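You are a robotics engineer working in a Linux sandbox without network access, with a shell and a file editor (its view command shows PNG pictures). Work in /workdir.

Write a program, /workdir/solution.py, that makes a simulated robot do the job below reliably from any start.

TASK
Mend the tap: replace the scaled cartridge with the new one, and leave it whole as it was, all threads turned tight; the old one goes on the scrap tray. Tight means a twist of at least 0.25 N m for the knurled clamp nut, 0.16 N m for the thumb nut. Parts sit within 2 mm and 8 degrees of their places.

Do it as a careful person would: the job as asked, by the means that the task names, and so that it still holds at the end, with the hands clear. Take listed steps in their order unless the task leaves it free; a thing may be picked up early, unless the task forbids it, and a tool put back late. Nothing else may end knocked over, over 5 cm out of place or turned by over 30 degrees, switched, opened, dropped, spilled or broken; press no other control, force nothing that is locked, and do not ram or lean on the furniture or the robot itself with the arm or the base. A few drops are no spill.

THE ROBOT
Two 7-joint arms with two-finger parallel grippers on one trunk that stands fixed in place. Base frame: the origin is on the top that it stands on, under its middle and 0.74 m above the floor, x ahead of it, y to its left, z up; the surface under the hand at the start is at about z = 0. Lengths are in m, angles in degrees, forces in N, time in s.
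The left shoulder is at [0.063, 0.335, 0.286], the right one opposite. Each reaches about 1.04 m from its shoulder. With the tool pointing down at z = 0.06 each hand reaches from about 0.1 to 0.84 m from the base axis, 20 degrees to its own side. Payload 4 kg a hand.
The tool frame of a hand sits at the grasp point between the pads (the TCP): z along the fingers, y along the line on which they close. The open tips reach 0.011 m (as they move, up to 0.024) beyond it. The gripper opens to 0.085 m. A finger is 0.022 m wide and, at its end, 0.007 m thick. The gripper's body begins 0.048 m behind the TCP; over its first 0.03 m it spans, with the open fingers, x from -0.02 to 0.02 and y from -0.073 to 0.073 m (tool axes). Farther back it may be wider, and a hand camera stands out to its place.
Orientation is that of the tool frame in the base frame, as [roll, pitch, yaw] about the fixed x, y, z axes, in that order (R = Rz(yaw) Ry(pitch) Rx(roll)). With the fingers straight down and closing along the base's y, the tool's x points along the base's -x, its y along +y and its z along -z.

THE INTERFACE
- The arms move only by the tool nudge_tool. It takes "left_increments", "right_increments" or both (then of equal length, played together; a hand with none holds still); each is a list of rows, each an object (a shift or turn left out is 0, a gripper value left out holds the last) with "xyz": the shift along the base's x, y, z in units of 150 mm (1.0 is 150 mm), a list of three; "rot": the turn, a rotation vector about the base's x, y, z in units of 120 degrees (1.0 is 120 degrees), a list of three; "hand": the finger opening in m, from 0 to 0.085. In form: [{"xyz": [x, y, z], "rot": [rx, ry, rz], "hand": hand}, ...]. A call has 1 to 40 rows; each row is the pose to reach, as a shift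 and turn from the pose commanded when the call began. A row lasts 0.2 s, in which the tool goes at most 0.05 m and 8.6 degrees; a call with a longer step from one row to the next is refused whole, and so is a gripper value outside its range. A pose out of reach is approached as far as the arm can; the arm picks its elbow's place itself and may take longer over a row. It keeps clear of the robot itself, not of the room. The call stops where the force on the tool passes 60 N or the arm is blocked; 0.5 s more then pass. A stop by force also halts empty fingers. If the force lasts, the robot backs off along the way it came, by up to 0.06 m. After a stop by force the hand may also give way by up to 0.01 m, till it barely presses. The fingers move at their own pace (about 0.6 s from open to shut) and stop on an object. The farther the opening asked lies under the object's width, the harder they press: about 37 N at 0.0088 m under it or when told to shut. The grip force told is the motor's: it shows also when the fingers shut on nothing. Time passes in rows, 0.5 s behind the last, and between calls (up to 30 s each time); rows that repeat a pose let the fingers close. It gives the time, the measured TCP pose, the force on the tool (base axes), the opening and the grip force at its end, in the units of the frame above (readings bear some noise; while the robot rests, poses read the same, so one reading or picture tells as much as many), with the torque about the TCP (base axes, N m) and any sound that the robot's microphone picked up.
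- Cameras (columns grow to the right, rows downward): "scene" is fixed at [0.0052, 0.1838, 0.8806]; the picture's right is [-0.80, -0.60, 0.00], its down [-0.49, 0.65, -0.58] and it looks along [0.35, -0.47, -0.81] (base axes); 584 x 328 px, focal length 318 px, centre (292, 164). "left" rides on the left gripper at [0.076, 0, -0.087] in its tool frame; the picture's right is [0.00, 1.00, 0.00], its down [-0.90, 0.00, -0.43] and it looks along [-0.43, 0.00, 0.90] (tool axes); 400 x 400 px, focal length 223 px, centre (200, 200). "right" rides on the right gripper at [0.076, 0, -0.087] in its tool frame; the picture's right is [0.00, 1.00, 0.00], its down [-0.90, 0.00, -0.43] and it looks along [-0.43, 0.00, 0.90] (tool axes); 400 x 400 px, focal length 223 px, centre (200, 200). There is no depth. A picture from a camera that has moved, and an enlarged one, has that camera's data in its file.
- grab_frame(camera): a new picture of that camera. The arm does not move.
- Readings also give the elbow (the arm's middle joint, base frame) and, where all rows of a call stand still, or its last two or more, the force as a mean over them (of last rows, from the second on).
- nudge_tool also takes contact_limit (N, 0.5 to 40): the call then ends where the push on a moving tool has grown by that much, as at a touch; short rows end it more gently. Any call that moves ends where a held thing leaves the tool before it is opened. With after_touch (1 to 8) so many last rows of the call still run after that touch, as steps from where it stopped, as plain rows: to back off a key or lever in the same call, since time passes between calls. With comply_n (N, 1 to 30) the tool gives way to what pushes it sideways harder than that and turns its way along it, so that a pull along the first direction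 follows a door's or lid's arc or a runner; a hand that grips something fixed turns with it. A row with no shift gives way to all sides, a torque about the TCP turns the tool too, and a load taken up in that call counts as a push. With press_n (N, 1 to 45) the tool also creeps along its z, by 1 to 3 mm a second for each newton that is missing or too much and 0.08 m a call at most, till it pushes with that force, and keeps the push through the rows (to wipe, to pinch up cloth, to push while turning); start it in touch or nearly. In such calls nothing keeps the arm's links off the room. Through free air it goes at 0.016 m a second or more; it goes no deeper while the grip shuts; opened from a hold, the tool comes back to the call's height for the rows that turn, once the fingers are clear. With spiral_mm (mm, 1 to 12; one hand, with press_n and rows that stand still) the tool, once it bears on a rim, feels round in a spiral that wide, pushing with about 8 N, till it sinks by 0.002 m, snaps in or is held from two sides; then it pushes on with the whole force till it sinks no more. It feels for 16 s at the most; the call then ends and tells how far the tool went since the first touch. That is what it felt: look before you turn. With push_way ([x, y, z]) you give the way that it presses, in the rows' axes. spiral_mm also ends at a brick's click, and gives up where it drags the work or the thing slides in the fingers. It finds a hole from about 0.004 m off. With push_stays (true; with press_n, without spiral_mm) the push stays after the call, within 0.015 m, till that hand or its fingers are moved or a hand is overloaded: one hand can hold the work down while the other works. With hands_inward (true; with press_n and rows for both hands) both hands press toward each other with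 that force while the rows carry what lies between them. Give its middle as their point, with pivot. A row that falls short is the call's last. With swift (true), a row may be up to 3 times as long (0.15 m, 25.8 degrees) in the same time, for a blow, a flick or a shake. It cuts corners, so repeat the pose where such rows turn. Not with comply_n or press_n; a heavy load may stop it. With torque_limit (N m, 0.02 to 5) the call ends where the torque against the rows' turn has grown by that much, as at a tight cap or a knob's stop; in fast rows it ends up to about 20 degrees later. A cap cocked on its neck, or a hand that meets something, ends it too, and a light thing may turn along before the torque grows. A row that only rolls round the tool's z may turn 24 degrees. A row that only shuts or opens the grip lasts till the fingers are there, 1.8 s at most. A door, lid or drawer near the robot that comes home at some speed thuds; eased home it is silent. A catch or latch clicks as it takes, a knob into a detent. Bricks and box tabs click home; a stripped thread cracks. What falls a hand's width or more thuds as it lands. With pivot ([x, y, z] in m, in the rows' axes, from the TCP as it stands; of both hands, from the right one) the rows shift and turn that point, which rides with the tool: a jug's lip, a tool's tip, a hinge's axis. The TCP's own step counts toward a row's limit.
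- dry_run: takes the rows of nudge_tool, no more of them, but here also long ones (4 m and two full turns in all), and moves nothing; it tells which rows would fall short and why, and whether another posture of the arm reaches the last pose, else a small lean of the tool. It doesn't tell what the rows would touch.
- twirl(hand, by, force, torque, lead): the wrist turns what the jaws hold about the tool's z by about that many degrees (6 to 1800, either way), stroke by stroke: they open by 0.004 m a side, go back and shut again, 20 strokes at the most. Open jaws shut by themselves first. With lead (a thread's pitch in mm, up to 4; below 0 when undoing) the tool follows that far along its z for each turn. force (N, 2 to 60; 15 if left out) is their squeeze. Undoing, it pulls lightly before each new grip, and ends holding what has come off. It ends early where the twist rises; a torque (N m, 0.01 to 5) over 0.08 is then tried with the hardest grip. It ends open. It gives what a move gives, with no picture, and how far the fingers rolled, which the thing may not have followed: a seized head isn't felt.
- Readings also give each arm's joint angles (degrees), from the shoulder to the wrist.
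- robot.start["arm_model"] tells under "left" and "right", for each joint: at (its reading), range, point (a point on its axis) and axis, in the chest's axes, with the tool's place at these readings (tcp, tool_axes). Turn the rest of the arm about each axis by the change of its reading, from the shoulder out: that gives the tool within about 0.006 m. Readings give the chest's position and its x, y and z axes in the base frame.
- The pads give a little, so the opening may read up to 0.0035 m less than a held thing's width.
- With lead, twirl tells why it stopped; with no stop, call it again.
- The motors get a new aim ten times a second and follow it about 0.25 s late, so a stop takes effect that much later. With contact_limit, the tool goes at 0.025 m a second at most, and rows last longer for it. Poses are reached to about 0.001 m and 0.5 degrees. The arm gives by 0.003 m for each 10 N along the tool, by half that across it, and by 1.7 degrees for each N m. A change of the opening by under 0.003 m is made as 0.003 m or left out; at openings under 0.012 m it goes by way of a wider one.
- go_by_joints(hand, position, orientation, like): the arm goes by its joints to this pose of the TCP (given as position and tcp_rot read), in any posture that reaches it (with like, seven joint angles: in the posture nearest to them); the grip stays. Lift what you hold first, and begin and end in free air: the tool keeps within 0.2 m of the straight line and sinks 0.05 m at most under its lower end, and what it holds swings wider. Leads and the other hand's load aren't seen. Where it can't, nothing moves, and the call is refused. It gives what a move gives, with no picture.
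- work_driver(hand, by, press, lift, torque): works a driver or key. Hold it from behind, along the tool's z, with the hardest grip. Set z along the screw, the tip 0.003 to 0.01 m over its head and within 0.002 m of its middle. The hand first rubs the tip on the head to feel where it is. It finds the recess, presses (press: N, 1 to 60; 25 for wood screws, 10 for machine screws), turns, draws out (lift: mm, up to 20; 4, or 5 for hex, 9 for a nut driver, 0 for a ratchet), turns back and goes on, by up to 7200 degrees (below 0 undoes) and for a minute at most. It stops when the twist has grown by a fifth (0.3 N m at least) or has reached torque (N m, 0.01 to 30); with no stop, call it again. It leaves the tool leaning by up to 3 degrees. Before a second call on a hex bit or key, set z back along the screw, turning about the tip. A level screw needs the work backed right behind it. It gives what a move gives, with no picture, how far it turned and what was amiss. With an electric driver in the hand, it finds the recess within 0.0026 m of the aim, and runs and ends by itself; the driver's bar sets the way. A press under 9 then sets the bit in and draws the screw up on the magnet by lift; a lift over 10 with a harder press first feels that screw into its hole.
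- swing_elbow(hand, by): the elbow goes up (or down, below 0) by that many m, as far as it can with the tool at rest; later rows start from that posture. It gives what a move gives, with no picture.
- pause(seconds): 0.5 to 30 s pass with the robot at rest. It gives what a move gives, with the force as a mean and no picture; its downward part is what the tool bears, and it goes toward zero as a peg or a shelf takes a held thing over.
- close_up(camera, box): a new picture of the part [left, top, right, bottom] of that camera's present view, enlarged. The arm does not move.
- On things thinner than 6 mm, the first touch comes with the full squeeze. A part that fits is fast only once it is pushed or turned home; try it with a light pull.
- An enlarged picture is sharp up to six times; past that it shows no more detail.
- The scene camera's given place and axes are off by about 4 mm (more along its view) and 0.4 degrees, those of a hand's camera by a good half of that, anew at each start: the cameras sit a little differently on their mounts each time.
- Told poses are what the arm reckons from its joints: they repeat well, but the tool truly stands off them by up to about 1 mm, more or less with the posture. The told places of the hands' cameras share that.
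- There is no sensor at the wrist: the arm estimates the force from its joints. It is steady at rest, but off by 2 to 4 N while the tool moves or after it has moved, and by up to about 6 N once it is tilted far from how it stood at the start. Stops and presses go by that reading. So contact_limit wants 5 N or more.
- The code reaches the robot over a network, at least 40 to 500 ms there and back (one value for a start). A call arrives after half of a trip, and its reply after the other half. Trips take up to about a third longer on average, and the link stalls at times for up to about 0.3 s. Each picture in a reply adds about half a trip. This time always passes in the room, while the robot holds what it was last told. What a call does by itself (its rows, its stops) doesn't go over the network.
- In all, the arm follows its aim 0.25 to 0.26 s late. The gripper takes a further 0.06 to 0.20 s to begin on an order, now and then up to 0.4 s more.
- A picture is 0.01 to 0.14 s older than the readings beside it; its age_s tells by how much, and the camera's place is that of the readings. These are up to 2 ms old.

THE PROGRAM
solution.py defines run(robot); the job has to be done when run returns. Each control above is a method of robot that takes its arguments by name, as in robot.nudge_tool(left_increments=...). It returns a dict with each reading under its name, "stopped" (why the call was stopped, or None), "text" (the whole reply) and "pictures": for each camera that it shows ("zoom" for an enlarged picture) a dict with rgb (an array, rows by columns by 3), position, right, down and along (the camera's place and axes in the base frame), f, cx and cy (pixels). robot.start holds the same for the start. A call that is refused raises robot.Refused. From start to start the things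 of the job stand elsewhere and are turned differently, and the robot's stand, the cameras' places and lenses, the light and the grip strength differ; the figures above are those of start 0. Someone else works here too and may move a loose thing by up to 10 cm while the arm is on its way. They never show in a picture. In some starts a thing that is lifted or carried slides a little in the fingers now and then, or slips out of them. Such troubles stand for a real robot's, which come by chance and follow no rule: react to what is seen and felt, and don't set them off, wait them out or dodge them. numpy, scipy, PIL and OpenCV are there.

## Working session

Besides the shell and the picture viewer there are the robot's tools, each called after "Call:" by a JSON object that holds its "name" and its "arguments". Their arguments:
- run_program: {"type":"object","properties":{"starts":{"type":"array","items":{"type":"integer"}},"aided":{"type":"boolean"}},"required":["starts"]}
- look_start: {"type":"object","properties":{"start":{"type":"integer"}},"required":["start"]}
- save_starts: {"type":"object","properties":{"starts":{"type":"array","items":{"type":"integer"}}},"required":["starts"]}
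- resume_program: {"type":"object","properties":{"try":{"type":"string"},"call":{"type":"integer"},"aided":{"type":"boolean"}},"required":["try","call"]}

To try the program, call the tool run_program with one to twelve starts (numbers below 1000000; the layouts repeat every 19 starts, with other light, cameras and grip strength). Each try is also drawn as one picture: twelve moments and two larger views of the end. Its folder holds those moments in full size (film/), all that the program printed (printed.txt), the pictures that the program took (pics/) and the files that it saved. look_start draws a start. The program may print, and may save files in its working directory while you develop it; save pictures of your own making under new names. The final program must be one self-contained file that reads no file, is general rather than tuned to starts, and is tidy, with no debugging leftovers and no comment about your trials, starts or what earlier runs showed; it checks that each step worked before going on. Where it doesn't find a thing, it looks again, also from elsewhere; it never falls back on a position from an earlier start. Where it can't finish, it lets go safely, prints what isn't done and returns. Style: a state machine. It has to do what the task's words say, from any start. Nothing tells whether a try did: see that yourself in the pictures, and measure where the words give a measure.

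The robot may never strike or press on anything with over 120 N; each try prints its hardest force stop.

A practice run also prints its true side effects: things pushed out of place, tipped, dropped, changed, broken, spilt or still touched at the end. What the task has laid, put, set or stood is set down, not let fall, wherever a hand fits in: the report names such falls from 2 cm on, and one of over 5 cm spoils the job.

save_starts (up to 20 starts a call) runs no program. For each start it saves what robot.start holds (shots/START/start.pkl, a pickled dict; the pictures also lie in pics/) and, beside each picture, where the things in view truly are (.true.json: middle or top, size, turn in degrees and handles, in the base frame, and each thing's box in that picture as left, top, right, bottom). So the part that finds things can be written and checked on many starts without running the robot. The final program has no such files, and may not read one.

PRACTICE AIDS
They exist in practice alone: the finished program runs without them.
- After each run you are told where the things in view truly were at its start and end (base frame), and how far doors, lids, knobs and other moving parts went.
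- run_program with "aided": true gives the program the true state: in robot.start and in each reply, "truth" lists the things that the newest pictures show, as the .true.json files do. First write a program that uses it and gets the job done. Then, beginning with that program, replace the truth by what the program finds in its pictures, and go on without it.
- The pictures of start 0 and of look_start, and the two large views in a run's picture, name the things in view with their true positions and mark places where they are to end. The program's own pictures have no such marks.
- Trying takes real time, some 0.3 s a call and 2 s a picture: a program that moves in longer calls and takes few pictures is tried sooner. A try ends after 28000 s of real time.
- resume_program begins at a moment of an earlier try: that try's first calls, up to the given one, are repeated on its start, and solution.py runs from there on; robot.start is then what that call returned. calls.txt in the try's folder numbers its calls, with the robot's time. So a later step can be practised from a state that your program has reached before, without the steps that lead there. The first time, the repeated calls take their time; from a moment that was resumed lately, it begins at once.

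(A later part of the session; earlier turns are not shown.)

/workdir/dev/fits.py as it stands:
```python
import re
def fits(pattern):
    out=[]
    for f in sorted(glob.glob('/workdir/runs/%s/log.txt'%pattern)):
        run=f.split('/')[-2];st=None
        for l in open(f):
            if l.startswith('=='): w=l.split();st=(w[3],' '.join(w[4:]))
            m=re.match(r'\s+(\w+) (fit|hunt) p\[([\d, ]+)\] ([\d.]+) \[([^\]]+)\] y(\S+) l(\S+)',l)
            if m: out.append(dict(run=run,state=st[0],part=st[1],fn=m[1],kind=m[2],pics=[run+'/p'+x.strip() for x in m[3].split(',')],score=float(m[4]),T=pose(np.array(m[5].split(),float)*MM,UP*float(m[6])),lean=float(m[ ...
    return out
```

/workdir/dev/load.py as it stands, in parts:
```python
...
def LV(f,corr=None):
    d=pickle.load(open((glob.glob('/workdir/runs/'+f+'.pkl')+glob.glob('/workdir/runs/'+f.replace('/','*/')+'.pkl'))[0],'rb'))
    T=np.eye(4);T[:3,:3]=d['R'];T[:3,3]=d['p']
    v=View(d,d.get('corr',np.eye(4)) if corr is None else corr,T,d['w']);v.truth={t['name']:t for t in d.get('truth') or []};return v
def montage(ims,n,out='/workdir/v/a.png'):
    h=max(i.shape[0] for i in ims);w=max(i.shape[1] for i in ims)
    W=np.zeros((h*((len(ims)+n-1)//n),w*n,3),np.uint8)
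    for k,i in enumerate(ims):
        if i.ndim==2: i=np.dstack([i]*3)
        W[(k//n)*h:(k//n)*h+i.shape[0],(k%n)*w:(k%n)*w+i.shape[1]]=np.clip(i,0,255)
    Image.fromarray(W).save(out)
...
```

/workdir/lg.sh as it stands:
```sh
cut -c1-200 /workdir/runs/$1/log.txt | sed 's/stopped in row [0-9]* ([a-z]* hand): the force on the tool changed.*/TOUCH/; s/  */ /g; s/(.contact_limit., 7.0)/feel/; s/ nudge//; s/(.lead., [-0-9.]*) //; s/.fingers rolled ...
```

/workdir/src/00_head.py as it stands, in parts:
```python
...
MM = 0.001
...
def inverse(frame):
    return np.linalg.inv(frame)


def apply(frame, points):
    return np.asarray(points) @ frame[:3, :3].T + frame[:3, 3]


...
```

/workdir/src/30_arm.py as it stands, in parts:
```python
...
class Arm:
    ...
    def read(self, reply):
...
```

```bash
cd /workdir && sh lg.sh 026_start11 | awk '/take_off scaled/{f=1} f' | sed 's/^ dry.*\(would meet the other arm\|robot.s body\|out of reach\|joint\).*/ dry \1/' | uniq -c | head -70; sh lg.sh 026_start11 | grep dry | cut -c1-200 | sort | uniq -c | sort -rn | head -12
```

```text
      1 == #217 t437 take_off scaled cartridge
      1  check_tap hunt p[36] 0.63 [ 257.9 -188.4 0. ] y-179.8 l0.0 0.2s
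      1  check_tap fit p[37] 0.32 [ 258.1 -189.6 0. ] y-179.8 l0.0 0.6s
      1  #230 l feel [ 254.5 -185.5 144. ] F [-0.3 2.7 -1.1] M0.08 w41.1 
      1  #231 l [ 254.6 -185.4 144. ] F [ 0.3 3. -0.6] M0.00 w24.8 
      1  #232 l feel [ 254.2 -185.1 146.6] F [-0.9 4.2 -0.9] M-0.08 w24.8 TOUCH
      1  #235 r feel [ 272. -204.8 45.3] F [ 2.5 -0.2 2.1] M0.04 w85.2 TOUCH
      1  #236 r ('press_n', 40) ('push_stays', True) [ 271.6 -205. 45.1] F [ 2.8 -0.5 41.4] M0.01 w85.7 
      1 == #241 t474 put_down scaled cartridge
      1  check_grip fit p[38] 0.45 [ 258.7 -191. 137.9] y-176.8 l3.3 0.3s
      1  grip [-11.39 0. 46.92] pitch 20.1 spin -129.9 -> [-10.15 0.24 49.04] pitch 16.9 spin -127.1 None
      1  dry robot's body
      2  dry would meet the other arm
      1  dry robot's body
      1  find_tray hunt p[39] 0.44 [ 201.7 -440.2 0. ] y141.1 l0.0 0.5s
      1  check_grip fit p[40] 0.45 [ 179.4 -307.9 122.9] y151.0 l2.8 0.5s
      1  grip [-10.15 0.24 49.04] pitch 16.9 spin -127.1 -> [-10.51 -0.1 48.82] pitch 16.9 spin -129.4 None
      8  dry would meet the other arm
      1  #262 l feel [321.8 -67.8 56.5] F [1.3 0.8 1.7] M-0.12 w24.8 
      1  #263 l feel [322. -67.6 48.3] F [1.6 0.9 2.1] M0.05 w24.8 TOUCH
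      1  check_place fit p[41] 0.42 [325.3 -70.4 -1. ] y-165.8 l0.2 0.3s
      1 == #268 t496 fetch scaled cartridge
      1  check_place fit p[42] 0.48 [325.5 -70.4 -1. ] y-165.7 l0.2 0.3s
      1  #281 l feel [320.7 -67.7 46.9] F [1. 0.2 1.1] M0.01 w41.1 
      1  #282 l [320.5 -67.9 47.1] F [ 1. 0.9 -0.4] M0.02 w24.8 
      1 == #283 t508 put_down scaled cartridge
      1  check_grip fit p[43] 0.47 [325.4 -71. 39.3] y-163.0 l0.3 0.3s
      1  grip [-11.37 0. 47.01] pitch 20.0 spin -128.8 -> [-11.38 0.31 47. ] pitch 20.0 spin -126.5 None
      1  dry robot's body
      1  dry would meet the other arm
      1  find_tray hunt p[44] 0.50 [ 200.3 -438.3 0. ] y140.6 l0.0 0.5s
      1  check_grip fit p[45] 0.41 [ 173.7 -287.5 171.7] y152.2 l0.2 0.4s
      1  grip [-11.38 0.31 47. ] pitch 20.0 spin -126.5 -> [-11.09 0.55 47.19] pitch 20.0 spin -128.8 None
     20  dry would meet the other arm
      1  #314 l feel [320.2 -66. 55.1] F [-0.1 0.9 2.6] M0.04 w24.8 
      1  #315 l feel [320.6 -66.4 46.7] F [-0.1 1.6 1.9] M0.00 w24.8 TOUCH
      1  check_place fit p[46] 0.29 [325. -70.2 -1. ] y-165.7 l0.2 0.3s
      1 == #320 t530 fetch scaled cartridge
      1  check_place fit p[47] 0.50 [325. -70. -1.] y-165.5 l0.2 0.3s
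      1  #335 l feel [320.7 -66.5 47.8] F [0.1 2. 1.1] M0.03 w41.1 
      1  #336 l [320.8 -66.5 48. ] F [0.3 2.1 1.3] M0.06 w24.8 
      1 == #337 t542 put_down scaled cartridge
      1  check_grip fit p[48] 0.49 [325.5 -69.4 39.2] y-162.7 l0.0 0.3s
      1  grip [-11.51 0. 47.91] pitch 19.8 spin -128.5 -> [-11.73 0.2 47.76] pitch 19.8 spin -126.1 None
      1  dry robot's body
      2  dry would meet the other arm
      1  dry robot's body
      1  dry would meet the other arm
      1  find_tray hunt p[49] 0.55 [ 200.9 -438.8 0. ] y140.6 l0.0 0.4s
      1  check_grip fit p[50] 0.43 [ 172.9 -286. 170.5] y153.2 l0.1 0.3s
      1  grip [-11.73 0.2 47.76] pitch 19.8 spin -126.1 -> [-11.67 -0.17 47.8 ] pitch 19.8 spin -127.5 None
     18  dry would meet the other arm
      1  #369 l feel [321.2 -67.1 56. ] F [1.7 2.2 0.4] M-0.09 w24.8 
      1  #370 l feel [320.5 -67.8 47.8] F [ 0.9 1.9 -0.1] M-0.11 w24.8 TOUCH
      1  check_place fit p[51] 0.30 [324.5 -71.4 -0.9] y-165.8 l0.3 0.3s
      1 == #375 t564 fetch scaled cartridge
      1  check_place fit p[52] 0.48 [325.1 -71.2 -0.9] y-165.2 l0.3 0.3s
      1  #390 l feel [320.6 -67.9 46.8] F [ 0.6 0.1 -0.2] M-0.03 w41.1 
      1  #391 l [320.6 -67.8 46.8] F [0.8 0.2 0.2] M-0.02 w24.8 
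      1 == #392 t577 put_down scaled cartridge
      1  check_grip fit p[53] 0.46 [324.4 -71.6 39.2] y-163.4 l0.4 0.3s
      1  grip [-10.86 0. 46.83] pitch 19.6 spin -128.1 -> [-11.08 0.36 46.69] pitch 19.6 spin -126.4 None
      1  dry robot's body
      2  dry would meet the other arm
      1  dry robot's body
      1  dry would meet the other arm
      1  find_tray hunt p[54] 0.52 [ 200.6 -438.4 0. ] y140.9 l0.0 0.3s
      1  check_grip fit p[55] 0.41 [ 172.2 -286.8 171.4] y150.8 l0.6 0.3s
      1  grip [-11.08 0.36 46.69] pitch 19.6 spin -126.4 -> [-10.92 0.11 46.8 ] pitch 19.6 spin -128.7 None
     18  dry would meet the other arm
     21  dry left hand would fall short: row 1 (row 1: the arm would meet the other arm; short by 0.003 m and 0.0 degrees; no clear posture rea
     20  dry left hand would fall short: row 1, 2 (row 1: the arm would meet the other arm; short by 0.184 m and 41.0 degrees; another posture 
     18  dry left hand would fall short: row 1, 2 (row 1: the arm would meet the other arm; short by 0.195 m and 20.0 degrees; no clear posture
     18  dry left hand would fall short: row 1, 2 (row 1: the arm would meet the other arm; short by 0.195 m and 20.0 degrees; another posture 
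     16  dry left hand would fall short: row 1, 2 (row 1: the arm would meet the other arm; short by 0.185 m and 39.0 degrees; no clear posture
     16  dry left hand would fall short: row 1, 2 (row 1: the arm would meet the other arm; short by 0.184 m and 19.0 degrees; no clear posture
     16  dry left hand would fall short: row 1, 2 (row 1: the arm would meet the other arm; short by 0.183 m and 21.0 degrees; another posture 
     16  dry left hand would fall short: row 1, 2 (row 1: the arm would meet the other arm; short by 0.183 m and 1.0 degrees; another posture o
     14  dry left hand would fall short: row 1, 2 (row 1: the arm would meet the other arm; short by 0.184 m and 21.0 degrees; another posture 
     14  dry left hand would fall short: row 1, 2 (row 1: the arm would meet the other arm; short by 0.183 m and 19.0 degrees; no clear posture
     12  dry left hand would fall short: row 1, 2 (row 1: the arm would meet the other arm; short by 0.208 m and 1.0 degrees; another posture o
     12  dry left hand would fall short: row 1, 2 (row 1: the arm would meet the other arm; short by 0.207 m and 1.0 degrees; another posture o
```

View /workdir/runs/026_start11/film.png

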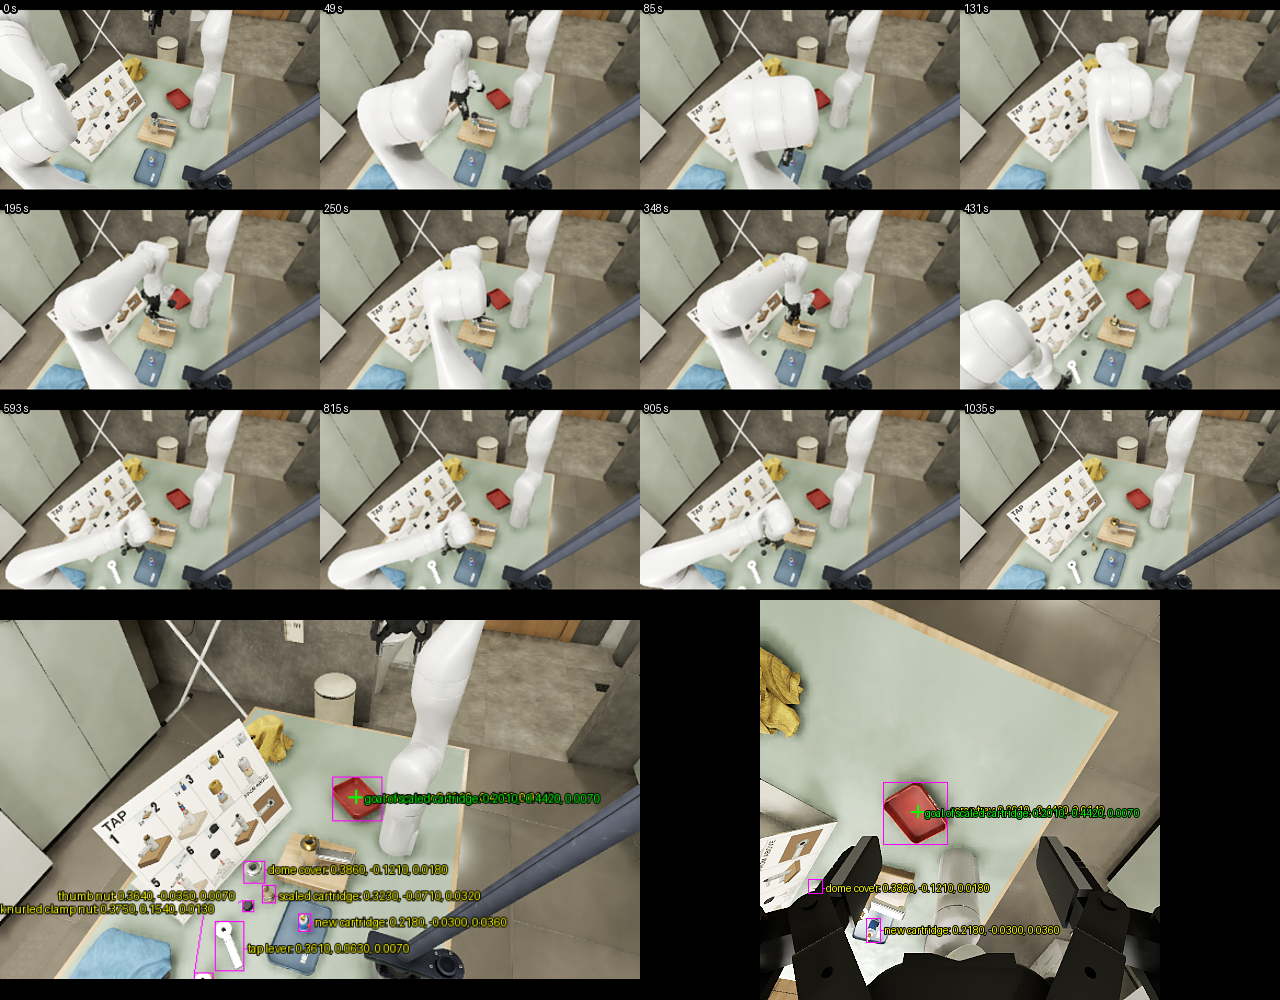

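```bash
cd /workdir && for s in 1 2 3 4 5 7 8 9 10 12 13; do echo "start $s"; grep 'dry' runs/026_start$s/log.txt | sed 's/would fall short: row[^(]*(row [0-9]*://; s/; short by.*//' | sort | uniq -c | sort -rn | head -5; done; grep -n "^==" runs/026_start1/log.txt | head -20; cat dev/gap.py | head -40; ls dev shots
```

```text
start 1
     75    dry right hand  the arm would meet the other arm
start 2
start 3
      2    dry right hand  the arm would meet the other arm
start 4
      2    dry right hand  the arm would meet the other arm
start 5
start 7
      3    dry right hand  the arm would meet the other arm
start 8
     17    dry left hand  the arm would meet the other arm
      3    dry left hand  the arm would meet the robot's body
start 9
      5    dry right hand  the arm would meet the other arm
start 10
    118    dry right hand  the arm would meet the other arm
start 12
     70    dry right hand  the arm would meet the other arm
start 13
      3    dry left hand  the arm would meet the robot's body
      3    dry left hand  the arm would meet the other arm
1:== #0 t0 find_tap 
4:== #10 t34 calibrate 
6:== #31 t57 chart 
9:== #37 t69 search new cartridge
14:== #46 t92 take_off thumb nut
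26:== #103 t241 put_down thumb nut
32:== #113 t254 take_off lever
38:== #125 t272 put_down lever
44:== #135 t287 take_off dome cover
53:== #155 t325 put_down dome cover
59:== #165 t340 take_off clamp nut
69:== #203 t444 put_down clamp nut
75:== #213 t460 take_off scaled cartridge
92:== #228 t460 recover scaled cartridge
93:== #230 t466 take_off scaled cartridge
110:== #245 t466 recover scaled cartridge
111:== #247 t471 take_off scaled cartridge
128:== #262 t471 recover scaled cartridge
129:== #263 t474 take_off scaled cartridge
146:== #278 t474 recover scaled cartridge
exec(open('/workdir/dev/load.py').read())
hold=tool_pose(0.022*heading(0)+UP*BOARD_TOP,0,-38)@pose((-0.011,0,-0.011));K=KDTree(apply(hold,hand_points(OPEN,0)))
for part,tilt in ((DOME,0),(OLD_CARTRIDGE,0),(OLD_CARTRIDGE,10),(OLD_CARTRIDGE,20)):
    print(part.name,tilt,[int(1000*K.query(apply(pinch(part,UP*(part.seat+part.grip[2]+PAD),a,tilt),hand_points(part.width+SPARE,0)))[0].min()) for a in range(0,181,15)])
for p in (LEVER,THUMB_NUT): print([desc(x) for x in p.lies(360)])
dev:
c1.py
corr0.npy
e1.py
e10.py
e11.py
e12.py
e13.py
e14.py
e15.py
e2.py
e3.py
e4.py
e5.py
e6.py
e7.py
e8.py
e9.py
fits.py
gap.py
geo.py
hook.py
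load.py
m1.py
m2.py
m3.py
m4.py
m5.py
m6.py
rel.py
s1.py
s2.py
sc.py
t1.py
xlib.py

shots:
0
1
10
11
12
13
14
15
16
17
18
2
3
4
5
6
7
8
9
```

```bash
cd /workdir && for s in 3 9 2 4 5 7; do echo "start $s"; sh lg.sh 026_start$s | grep -v dry | awk '/set_on clamp/{f=1;n=0} f&&n++<11' | cut -c1-170 | grep -v 'check_tap hunt\|check_grip'; done; sh lg.sh 026_start9 | grep -A8 'search clamp'
```

```text
start 3
== #321 t564 set_on clamp nut
 check_tap fit p[50] 0.63 [259.2 209.6 -0. ] y-179.9 l0.0 0.5s
 grip [-0.1 0. 27.09] pitch -0.3 spin -91.7 -> [-3.66 0. 28.62] pitch 0.6 spin -91.7 None
 #333 r feel [257.7 213. 141.9] F [ 0.4 -0.5 -0.8] M0.23 w40.4 TOUCH
== #335 t583 fasten clamp nut
 #339 r feel [259. 209. 139.9] F [ 0.1 1.8 -1.1] M-0.01 w56.4 
 #340 r twirl ('by', 540) ('force', 30) ('torque', 0.38) [258.8 209.2 141.4] F [-1. 1.1 -0.6] M-0.04 w60.4 {540.0, 'strokes': 4}
 #344 r twirl ('by', 540) ('force', 30) ('torque', 0.38) [258.5 209.6 139.5] F [ 0.9 0.9 -0.5] M0.10 w60.0 {540.0, 'strokes': 4}
 #348 r twirl ('by', 540) ('force', 30) ('torque', 0.38) [259. 210.2 140.8] F [ 0.3 0.9 -2.3] M-0.04 w59.5 {540.0, 'strokes': 4}
== #400 t946 set_on clamp nut
 check_tap fit p[62] 0.47 [259.6 209.7 -0. ] y179.8 l0.0 0.4s
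 grip [-0.93 0. 27.29] pitch 6.8 spin -130.8 -> [-2.26 -0. 27.85] pitch 9.1 spin -130.8 None
 #412 r feel [260.1 207.9 141.8] F [ 0.3 0.9 -2.4] M-0.02 w40.4 TOUCH
== #414 t965 fasten clamp nut
 check_tap fit p[65] 0.29 [258.9 208. -0. ] y179.8 l0.0 0.6s
 #422 r feel [258.2 208.3 139.5] F [-1.1 0. -0.4] M0.12 w56.4 
 #423 r twirl ('by', 540) ('force', 30) ('torque', 0.38) [258.7 209.8 138. ] F [ 0.1 0.8 -1.9] M0.04 w60.4 {540.0, 'strokes': 4}
start 9
== #327 t557 set_on clamp nut
 check_tap fit p[49] 0.57 [258.6 -89.1 0.5] y-179.0 l0.0 0.7s
 grip [ 0.14 0. 26.06] pitch -0.1 spin 77.7 -> [-2.1 0. 28.39] pitch 0.3 spin 77.7 None
 #339 l feel [260.6 -89.9 142.1] F [ 0.5 -1. 1.2] M0.12 w40.3 TOUCH
== #341 t578 fasten clamp nut
 #345 l feel [258.4 -89.6 139.6] F [ 0.3 -0.5 0.7] M0.06 w56.3 
 #346 l twirl ('by', 540) ('force', 30) ('torque', 0.38) [258.1 -89.1 140.5] F [-0.4 0.3 0.8] M0.02 w60.5 {540.0, 'strokes': 4}
 #350 l twirl ('by', 540) ('force', 30) ('torque', 0.38) [258.1 -88.2 140.8] F [-0.2 -0.5 0.6] M0.09 w60.5 {540.0, 'strokes': 4}
 #352 l twirl ('by', 540) ('force', 30) ('torque', 0.38) [258.8 -88.8 140.8] F [-0.5 -0.1 0.6] M0.11 w60.5 {540.0, 'strokes': 4}
== #399 t939 set_on clamp nut
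 check_tap fit p[61] 0.52 [258.2 -89.2 0.5] y-178.9 l0.0 0.5s
 grip [-1.66 0. 27.27] pitch 10.0 spin 6.6 -> [-2.03 0. 27.03] pitch 10.0 spin 6.6 None
 #411 l feel [255.6 -87.2 140. ] F [-0.8 -0.7 1.8] M0.04 w40.0 TOUCH
== #413 t959 fasten clamp nut
 check_tap fit p[64] 0.39 [258.3 -89.1 0.5] y-178.7 l0.0 0.7s
 #421 l feel [258. -89.1 140.2] F [-0.5 -0.5 1.8] M-0.01 w56.0 
 #422 l twirl ('by', 540) ('force', 30) ('torque', 0.38) [258.5 -88.8 138.9] F [-0.8 -1.1 0.8] M-0.07 w59.5 {540.0, 'strokes': 4}
start 2
== #314 t599 set_on clamp nut
 check_tap fit p[49] 0.66 [330.5 177.1 1.5] y135.1 l0.0 0.7s
 grip [-0.15 0. 26.93] pitch 0.2 spin 178.6 -> [ 0.16 -0. 25.78] pitch -0.1 spin 178.6 None
 #326 r feel [330.7 176.6 139.3] F [ 1.3 0.5 -0.5] M0.09 w40.0 TOUCH
== #328 t619 fasten clamp nut
 #332 r feel [331.3 177. 140.3] F [-0.7 1.3 -1.2] M0.16 w55.9 
 #333 r twirl ('by', 540) ('force', 30) ('torque', 0.38) [330.1 176.9 139.4] F [0. 1. 0.4] M0.05 w60.0 {540.0, 'strokes': 4}
 #337 r twirl ('by', 540) ('force', 30) ('torque', 0.38) [331. 177.2 138.6] F [ 0.1 1.9 -2.4] M0.01 w59.5 {540.0, 'strokes': 4}
 #341 r twirl ('by', 540) ('force', 30) ('torque', 0.38) [331. 176.3 137.9] F [ 2.1 0.4 -1.5] M-0.11 w58.8 the twist at the wrist rose to the torque asked for {1.0, 
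start 4
== #313 t607 set_on clamp nut
 check_tap fit p[48] 0.70 [257.9 209.8 -0.4] y-179.5 l0.0 0.7s
 grip [ 0.35 0. 26.16] pitch 0.2 spin -137.4 -> [ 0.78 0. 26.45] pitch 0.2 spin -137.4 None
 #325 r feel [257.9 209.2 138.5] F [-0.8 -1.4 1.2] M0.21 w40.0 TOUCH
== #327 t630 fasten clamp nut
 #331 r feel [257.6 209.7 138.8] F [-0.2 1. 2.7] M0.16 w56.0 
 #332 r twirl ('by', 540) ('force', 30) ('torque', 0.38) [257.9 209.3 137.9] F [-1.8 -1.2 -0.3] M0.12 w60.0 {540.0, 'strokes': 4}
 #335 r twirl ('by', 540) ('force', 30) ('torque', 0.38) [258.4 209.5 135.2] F [-1.7 -1.2 0.2] M0.07 w59.5 {540.0, 'strokes': 4}
 #339 r twirl ('by', 540) ('force', 30) ('torque', 0.38) [258.2 209.2 135.2] F [-1.5 -0.6 0.5] M0.12 w58.5 the twist at the wrist rose to the torque asked for {1.0, '
start 5
== #300 t578 set_on clamp nut
 check_tap fit p[49] 0.50 [259.6 -88.6 0.7] y-179.4 l0.0 0.5s
 grip [-0.29 0. 27.46] pitch 0.1 spin -1.6 -> [-0.55 -0. 25.8 ] pitch 0.2 spin -1.6 None
 #312 l feel [259.9 -88.8 139.7] F [-2. -0.4 -0.5] M-0.03 w39.7 TOUCH
== #314 t599 fasten clamp nut
 #316 l feel [259.5 -88.4 139.9] F [-2.5 -1.1 -1.2] M-0.01 w56.7 
 #317 l twirl ('by', 540) ('force', 30) ('torque', 0.38) [259.2 -88.5 137.7] F [-3.4 -1.1 -1.3] M-0.08 w58.8 {540.0, 'strokes': 4}
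 #319 l twirl ('by', 540) ('force', 30) ('torque', 0.38) [259.6 -88.4 136. ] F [-3.8 -2.2 -1. ] M-0.05 w58.8 the twist at the wrist rose to the torque asked for {504.0
 #321 l [259.6 -88.5 136.1] F [-1. -0.1 -2.1] M-0.25 w39.9 
start 7
== #409 t602 set_on clamp nut
 check_tap fit p[48] 0.53 [258.1 208.9 0.2] y179.8 l0.0 0.4s
 grip [-6.15 0. 28.7 ] pitch 20.2 spin 108.5 -> [-5.66 0. 29.04] pitch 20.2 spin 108.5 None
 #421 r feel [259.7 203.9 140.9] F [-0.8 -1.8 0.4] M0.16 w40.3 TOUCH
== #423 t622 fasten clamp nut
 #427 r feel [258.3 208.8 140. ] F [-0.6 -1.5 1.5] M0.14 w56.4 
 #428 r twirl ('by', 540) ('force', 30) ('torque', 0.38) [257.6 209.2 138.7] F [-0.4 -3.8 1.4] M0.26 w60.3 {540.0, 'strokes': 4}
 #432 r twirl ('by', 540) ('force', 30) ('torque', 0.38) [258. 209. 136.5] F [ 0.6 -1.4 2.5] M0.07 w60.3 {540.0, 'strokes': 4}
 #436 r twirl ('by', 540) ('force', 30) ('torque', 0.38) [258.3 208.7 136.4] F [-2.5 -3.3 -0.6] M0.05 w60.3 the twist at the wrist rose to the torque asked for {1.0, '
== #369 t892 search clamp nut
 check_tap hunt p[51] 0.55 [257.6 -89.7 0.5] y-178.5 l0.0 0.2s
 check_tap fit p[52] 0.17 [258. -89. 0.5] y-178.5 l0.0 0.5s
 locate_tap hunt p[53, 54, 55] 0.61 [260.4 -93. 0.5] y-179.2 l0.0 1.6s
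 check_tap hunt p[56] 0.55 [257.3 -90. 0.5] y-178.4 l0.0 0.2s
 check_tap fit p[57] 0.16 [258. -89.2 0.5] y-178.4 l0.0 0.5s
 measure fit p[58, 59] 0.57 [259. -89.1 116.4] y-178.4 l11.0 1.0s
== #389 t918 take_off clamp nut
 #392 l feel [256.3 -90.3 143.1] F [-0.9 -0.7 1.5] M0.04 w56.3 
```

```bash
cd /workdir && cat dev/load.py pv.py dev/rel.py | cut -c1-260; sh lg.sh 026_start9 | grep -A4 'set_on clamp' | grep check_grip;  sh lg.sh 026_start3 | grep -A4 'set_on clamp' | grep check_grip; for s in 1 2 3 4 5 7 8 9 10 12 13; do echo "s$s"; sh lg.sh 026_start$s | awk '/^==/{st=$4" "$5} /^ grip/{gsub(/[\[\]]/," ");dx=$10-$2;dz=$12-$4;dp=$14-$6; if (dx*dx+dz*dz>2.2||dp*dp>4) printf "   %s dx %.1f dz %.1f dp %.1f\n",st,dx,dz,dp}'; done
```

```text
import glob,pickle,sys,json
from PIL import Image
exec(compile(''.join(open(f).read() for f in sorted(glob.glob('/workdir/src/*.py'))),'src','exec'))
np.set_printoptions(precision=4,suppress=True,linewidth=200)
def LV(f,corr=None):
    d=pickle.load(open((glob.glob('/workdir/runs/'+f+'.pkl')+glob.glob('/workdir/runs/'+f.replace('/','*/')+'.pkl'))[0],'rb'))
    T=np.eye(4);T[:3,:3]=d['R'];T[:3,3]=d['p']
    v=View(d,d.get('corr',np.eye(4)) if corr is None else corr,T,d['w']);v.truth={t['name']:t for t in d.get('truth') or []};return v
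def montage(ims,n,out='/workdir/v/a.png'):
    h=max(i.shape[0] for i in ims);w=max(i.shape[1] for i in ims)
    W=np.zeros((h*((len(ims)+n-1)//n),w*n,3),np.uint8)
    for k,i in enumerate(ims):
        if i.ndim==2: i=np.dstack([i]*3)
        W[(k//n)*h:(k//n)*h+i.shape[0],(k%n)*w:(k%n)*w+i.shape[1]]=np.clip(i,0,255)
    Image.fromarray(W).save(out)
def overlay(v,shape,T,z=1.5,text=''):
    im=cv2.resize(v.rgb,None,fx=z,fy=z,interpolation=cv2.INTER_CUBIC).clip(0,255).astype(np.uint8)
    P,N=seen_outline(v,shape,T)
    for u in (v.project(P)+0.5)*z-0.5: cv2.circle(im,(int(round(u[0]*8)),int(round(u[1]*8))),7,(255,0,255),-1,cv2.LINE_AA,3)
    cv2.putText(im,text,(4,16),0,0.5,(0,0,0),3);cv2.putText(im,text,(4,16),0,0.5,(255,255,0),1)
    return im
def desc(T): return '%s yaw %.1f lean %.1f'%((T[:3,3]/MM).round(2),yaw_of(T),lean_of(T))
import sys,os
exec(open('/workdir/dev/load.py').read())
a=sys.argv[1:];n=int(a[0]);ims=[]
for x in a[1:]:
    if '_' in x: run=x;continue
    raw=x.endswith('r');ed=x.endswith('e');x=x.rstrip('re');v=LV(run+'/p'+x)
    im=v.rgb.astype(np.uint8).copy();f='/workdir/runs/%s/o%s.npy'%(run,x);t=run+' p'+x
    if ed: im=np.dstack([(norm(v.edge_field(0.9))*255).astype(np.uint8)]*3)
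    if os.path.exists(f) and not raw:
        o=np.load(f);t+=' %.2f'%o[0,0]
        for u in o[1:]: cv2.circle(im,(int(round(u[0]*8)),int(round(u[1]*8))),5,(255,0,255),-1,cv2.LINE_AA,3)
    cv2.putText(im,t,(4,16),0,0.5,(0,0,0),3);cv2.putText(im,t,(4,16),0,0.5,(255,255,0),1);ims.append(im)
montage(ims,n)
exec(open('/workdir/dev/load.py').read());exec(open('/workdir/dev/fits.py').read())
from collections import defaultdict
F=sum((fits(p) for p in sys.argv[1:]),[]);P={p.name:p for p in COVERS+[OLD_CARTRIDGE,NEW_CARTRIDGE]}
def shape_of(f):
    p=P.get(f['part'])
    if f['fn']!='check_tap': return p.shape,f['fn']+' '+p.name
    b=Bench();full=[OLD_CARTRIDGE if f['state']=='take_off' else NEW_CARTRIDGE]+COVERS
    b.stack=full[:full.index(p)+(f['state']=='take_off')]
    return b.top_shape(),'tap '+(b.stack[-1].name if b.stack else 'bare')
R=defaultdict(lambda:defaultdict(list));S=defaultdict(list);seen=set()
for f in F:
    if f['kind']!='fit' or not(f['fn']=='check_tap' or f['part']=='dome cover' and f['fn']=='check_place'): continue
    sh,k=shape_of(f)
    if (k,f['run'],f['state']) in seen: continue
    seen.add((k,f['run'],f['state']))
    v=LV(f['pics'][0]);s,T=refine([v],sh,f['T'],SLIDE);S[k].append(s);eye=apply(inverse(T),v.eye)
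    r=np.hypot(*sh.points[:,:2].T)/MM;isring=np.abs((sh.points[:,:2]*sh.tangents[:,:2]).sum(1))+np.abs(sh.tangents[:,2])<1e-9
    names=['r%.1f z%.1f'%(a,z/MM) if q else ('line z%d'%(z/MM) if a<7 and abs(t)<.5 else 'vert' if a<7 else 'other') for a,z,q,t in zip(r,sh.points[:,2],isring,sh.tangents[:,2])]
    G={n:Shape(sh.points[np.array(names)==n],sh.tangents[np.array(names)==n],solids=sh.solids) for n in set(names)}
    for i,x in enumerate(sh.silhouettes):
        p=x(np.array([.08,0,.3]))[0];G['s%d r%.0f z%.0f'%(i,np.hypot(*p[:,:2].T).mean()/MM,p[:,2].mean()/MM)]=Shape(silhouettes=[x],solids=sh.solids)
    for n,g in G.items():
        p,N=seen_outline(v,g,T)
        if len(p)>3:
            e=sample(v.edge_field(.2*MM*v.scale(p.mean(0))),v.project(p));R[k][n].append((len(p),(e[:,0]*(N[:,0]**2-N[:,1]**2)+e[:,1]*2*N[:,0]*N[:,1]).mean()))
for k in R:
    print(k,np.round(S[k],2));print('   ','; '.join('%s n%d %.2f'%(n,sum(a for a,b in x)/len(S[k]),np.mean([b for a,b in x])) for n,x in sorted(R[k].items()) if sum(a for a,b in x)/len(S[k])>9))
 check_grip fit p[50] 0.31 [189.4 -69.7 209. ] y60.8 l0.3 0.3s
 check_grip fit p[62] 0.30 [182.3 -55.7 195.2] y-18.3 l0.2 0.3s
 check_grip fit p[51] 0.37 [285.7 143.1 208. ] y19.7 l0.9 0.2s
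 check_grip fit p[63] 0.42 [287.3 139.8 199.6] y-20.5 l2.3 0.2s
s1
   put_down thumb dx -3.1 dz 2.6 dp 0.1
   put_down lever dx -0.1 dz -0.4 dp -3.0
s2
   put_down lever dx -0.5 dz 0.0 dp -2.9
s3
   put_down thumb dx -1.4 dz 2.3 dp 0.5
   put_down lever dx 0.9 dz 0.2 dp -2.7
   put_down scaled dx -0.2 dz 2.1 dp 0.1
   set_on clamp dx -3.6 dz 1.5 dp 0.9
   set_on clamp dx -1.3 dz 0.6 dp 2.3
   set_on thumb dx -1.1 dz 3.2 dp 0.6
s4
   put_down lever dx 0.8 dz 0.5 dp -2.7
   put_down scaled dx -1.3 dz 1.7 dp 0.9
   set_on lever dx 0.0 dz 4.0 dp 3.2
s5
   put_down thumb dx -3.3 dz 3.1 dp -0.4
   put_down lever dx 0.7 dz -0.1 dp -2.5
   set_on clamp dx -0.3 dz -1.7 dp 0.1
s7
   put_down thumb dx -0.1 dz 2.0 dp -0.3
   put_down lever dx 0.8 dz 0.0 dp -2.7
   put_down scaled dx -1.4 dz 1.6 dp 1.3
s8
   put_down thumb dx -1.3 dz 2.4 dp 0.4
   put_down clamp dx -2.1 dz 2.2 dp 1.2
s9
   put_down lever dx 0.4 dz -0.2 dp -2.7
   put_down dome dx 1.0 dz -1.7 dp -0.3
   put_down clamp dx -3.2 dz 2.6 dp 0.4
   set_on clamp dx -2.2 dz 2.3 dp 0.4
   set_on thumb dx -2.2 dz 2.6 dp 0.7
s10
s12
   put_down lever dx 0.6 dz 0.2 dp -2.8
   put_down clamp dx -1.7 dz 4.3 dp 0.4
s13
   put_down lever dx -0.2 dz -0.7 dp -2.6
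   set_on clamp dx -1.4 dz -1.0 dp 0.0
   set_on lever dx 0.4 dz -1.7 dp 0.3
```

```bash
cd /workdir && cat dev/fits.py | cut -c1-250; cat > /tmp/a.py <<'E'
exec(open('/workdir/dev/load.py').read())
ims=[]
for r,n in (('026_start9',50),('026_start3',51),('026_start4',49)):
    v=LV('%s/p%d'%(r,n));o=np.load('/workdir/runs/%s/o%d.npy'%(r,n))
    im=v.rgb.astype(np.uint8).copy();ims.append(im.copy())
    for u in o[1:]: cv2.circle(im,(int(round(u[0]*8)),int(round(u[1]*8))),5,(255,0,255),-1,cv2.LINE_AA,3)
    ims.append(im)
    t=v.truth['knurled clamp nut'];print({k:x for k,x in t.items() if k!='box'}, apply(inverse(v.tool),np.array(t.get('middle',t.get('top'))))/MM)
montage(ims[::2]+ims[1::2],3)
E
python /tmp/a.py
```

```text
import re
def fits(pattern):
    out=[]
    for f in sorted(glob.glob('/workdir/runs/%s/log.txt'%pattern)):
        run=f.split('/')[-2];st=None
        for l in open(f):
            if l.startswith('=='): w=l.split();st=(w[3],' '.join(w[4:]))
            m=re.match(r'\s+(\w+) (fit|hunt) p\[([\d, ]+)\] ([\d.]+) \[([^\]]+)\] y(\S+) l(\S+)',l)
            if m: out.append(dict(run=run,state=st[0],part=st[1],fn=m[1],kind=m[2],pics=[run+'/p'+x.strip() for x in m[3].split(',')],score=float(m[4]),T=pose(np.array(m[5].split(),float)*MM,UP*float(m[6])),lean=float(m[7])))
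    return outTraceback (most recent call last):
  File "/tmp/a.py", line 8, in <module>
    t=v.truth['knurled clamp nut'];print({k:x for k,x in t.items() if k!='box'}, apply(inverse(v.tool),np.array(t.get('middle',t.get('top'))))/MM)
                                                                                 ~~~~~^^^^^^^^^^^^^^^^^^^^^^^^^^^^^^^^^^^^^^^^^^^^^^^^^^^^^^^^
  File "src", line 64, in apply
ValueError: matmul: Input operand 0 does not have enough dimensions (has 0, gufunc core with signature (n?,k),(k,m?)->(n?,m?) requires 1)
```

View /workdir/v/a.png

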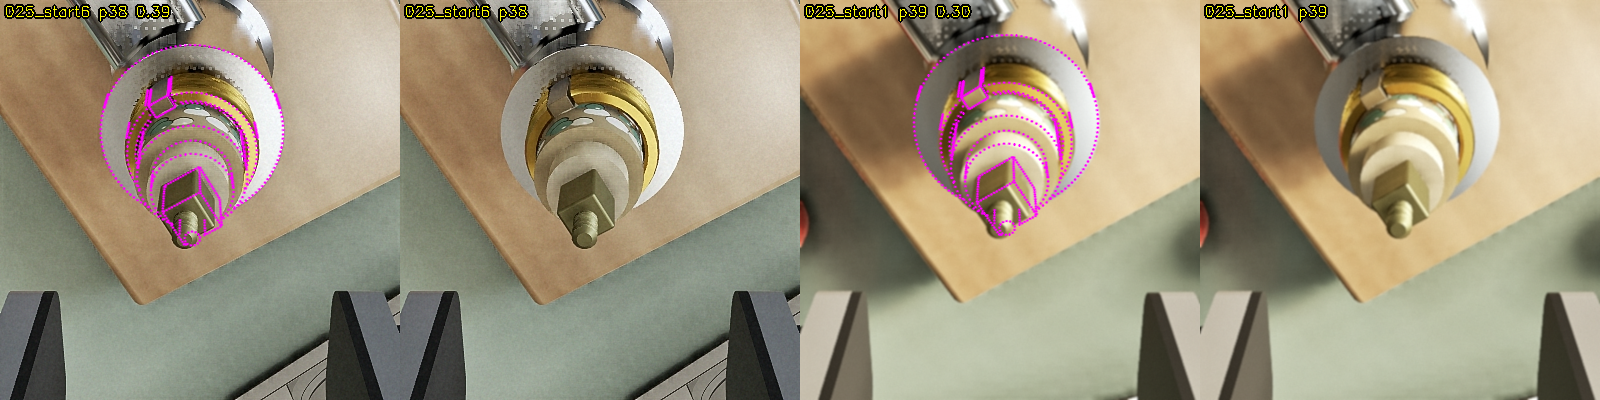

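```bash
cd /workdir && sed -i "s/^    t=v.truth.*/    t=v.truth['knurled clamp nut'];print(t)/" /tmp/a.py && python /tmp/a.py
```

```text
{'name': 'knurled clamp nut', 'centre': [0.191, -0.071, 0.223], 'size': [0.041, 0.039, 0.025], 'yaw': 35.0, 'tilt': 0, 'foot_top_z': [0.211, 0.236]}
{'name': 'knurled clamp nut', 'centre': [0.285, 0.145, 0.223], 'size': [0.041, 0.039, 0.025], 'yaw': -18.0, 'tilt': 0, 'foot_top_z': [0.21, 0.236]}
{'name': 'knurled clamp nut', 'centre': [0.29, 0.149, 0.222], 'size': [0.041, 0.039, 0.025], 'yaw': -38.0, 'tilt': 0, 'foot_top_z': [0.21, 0.235]}
```

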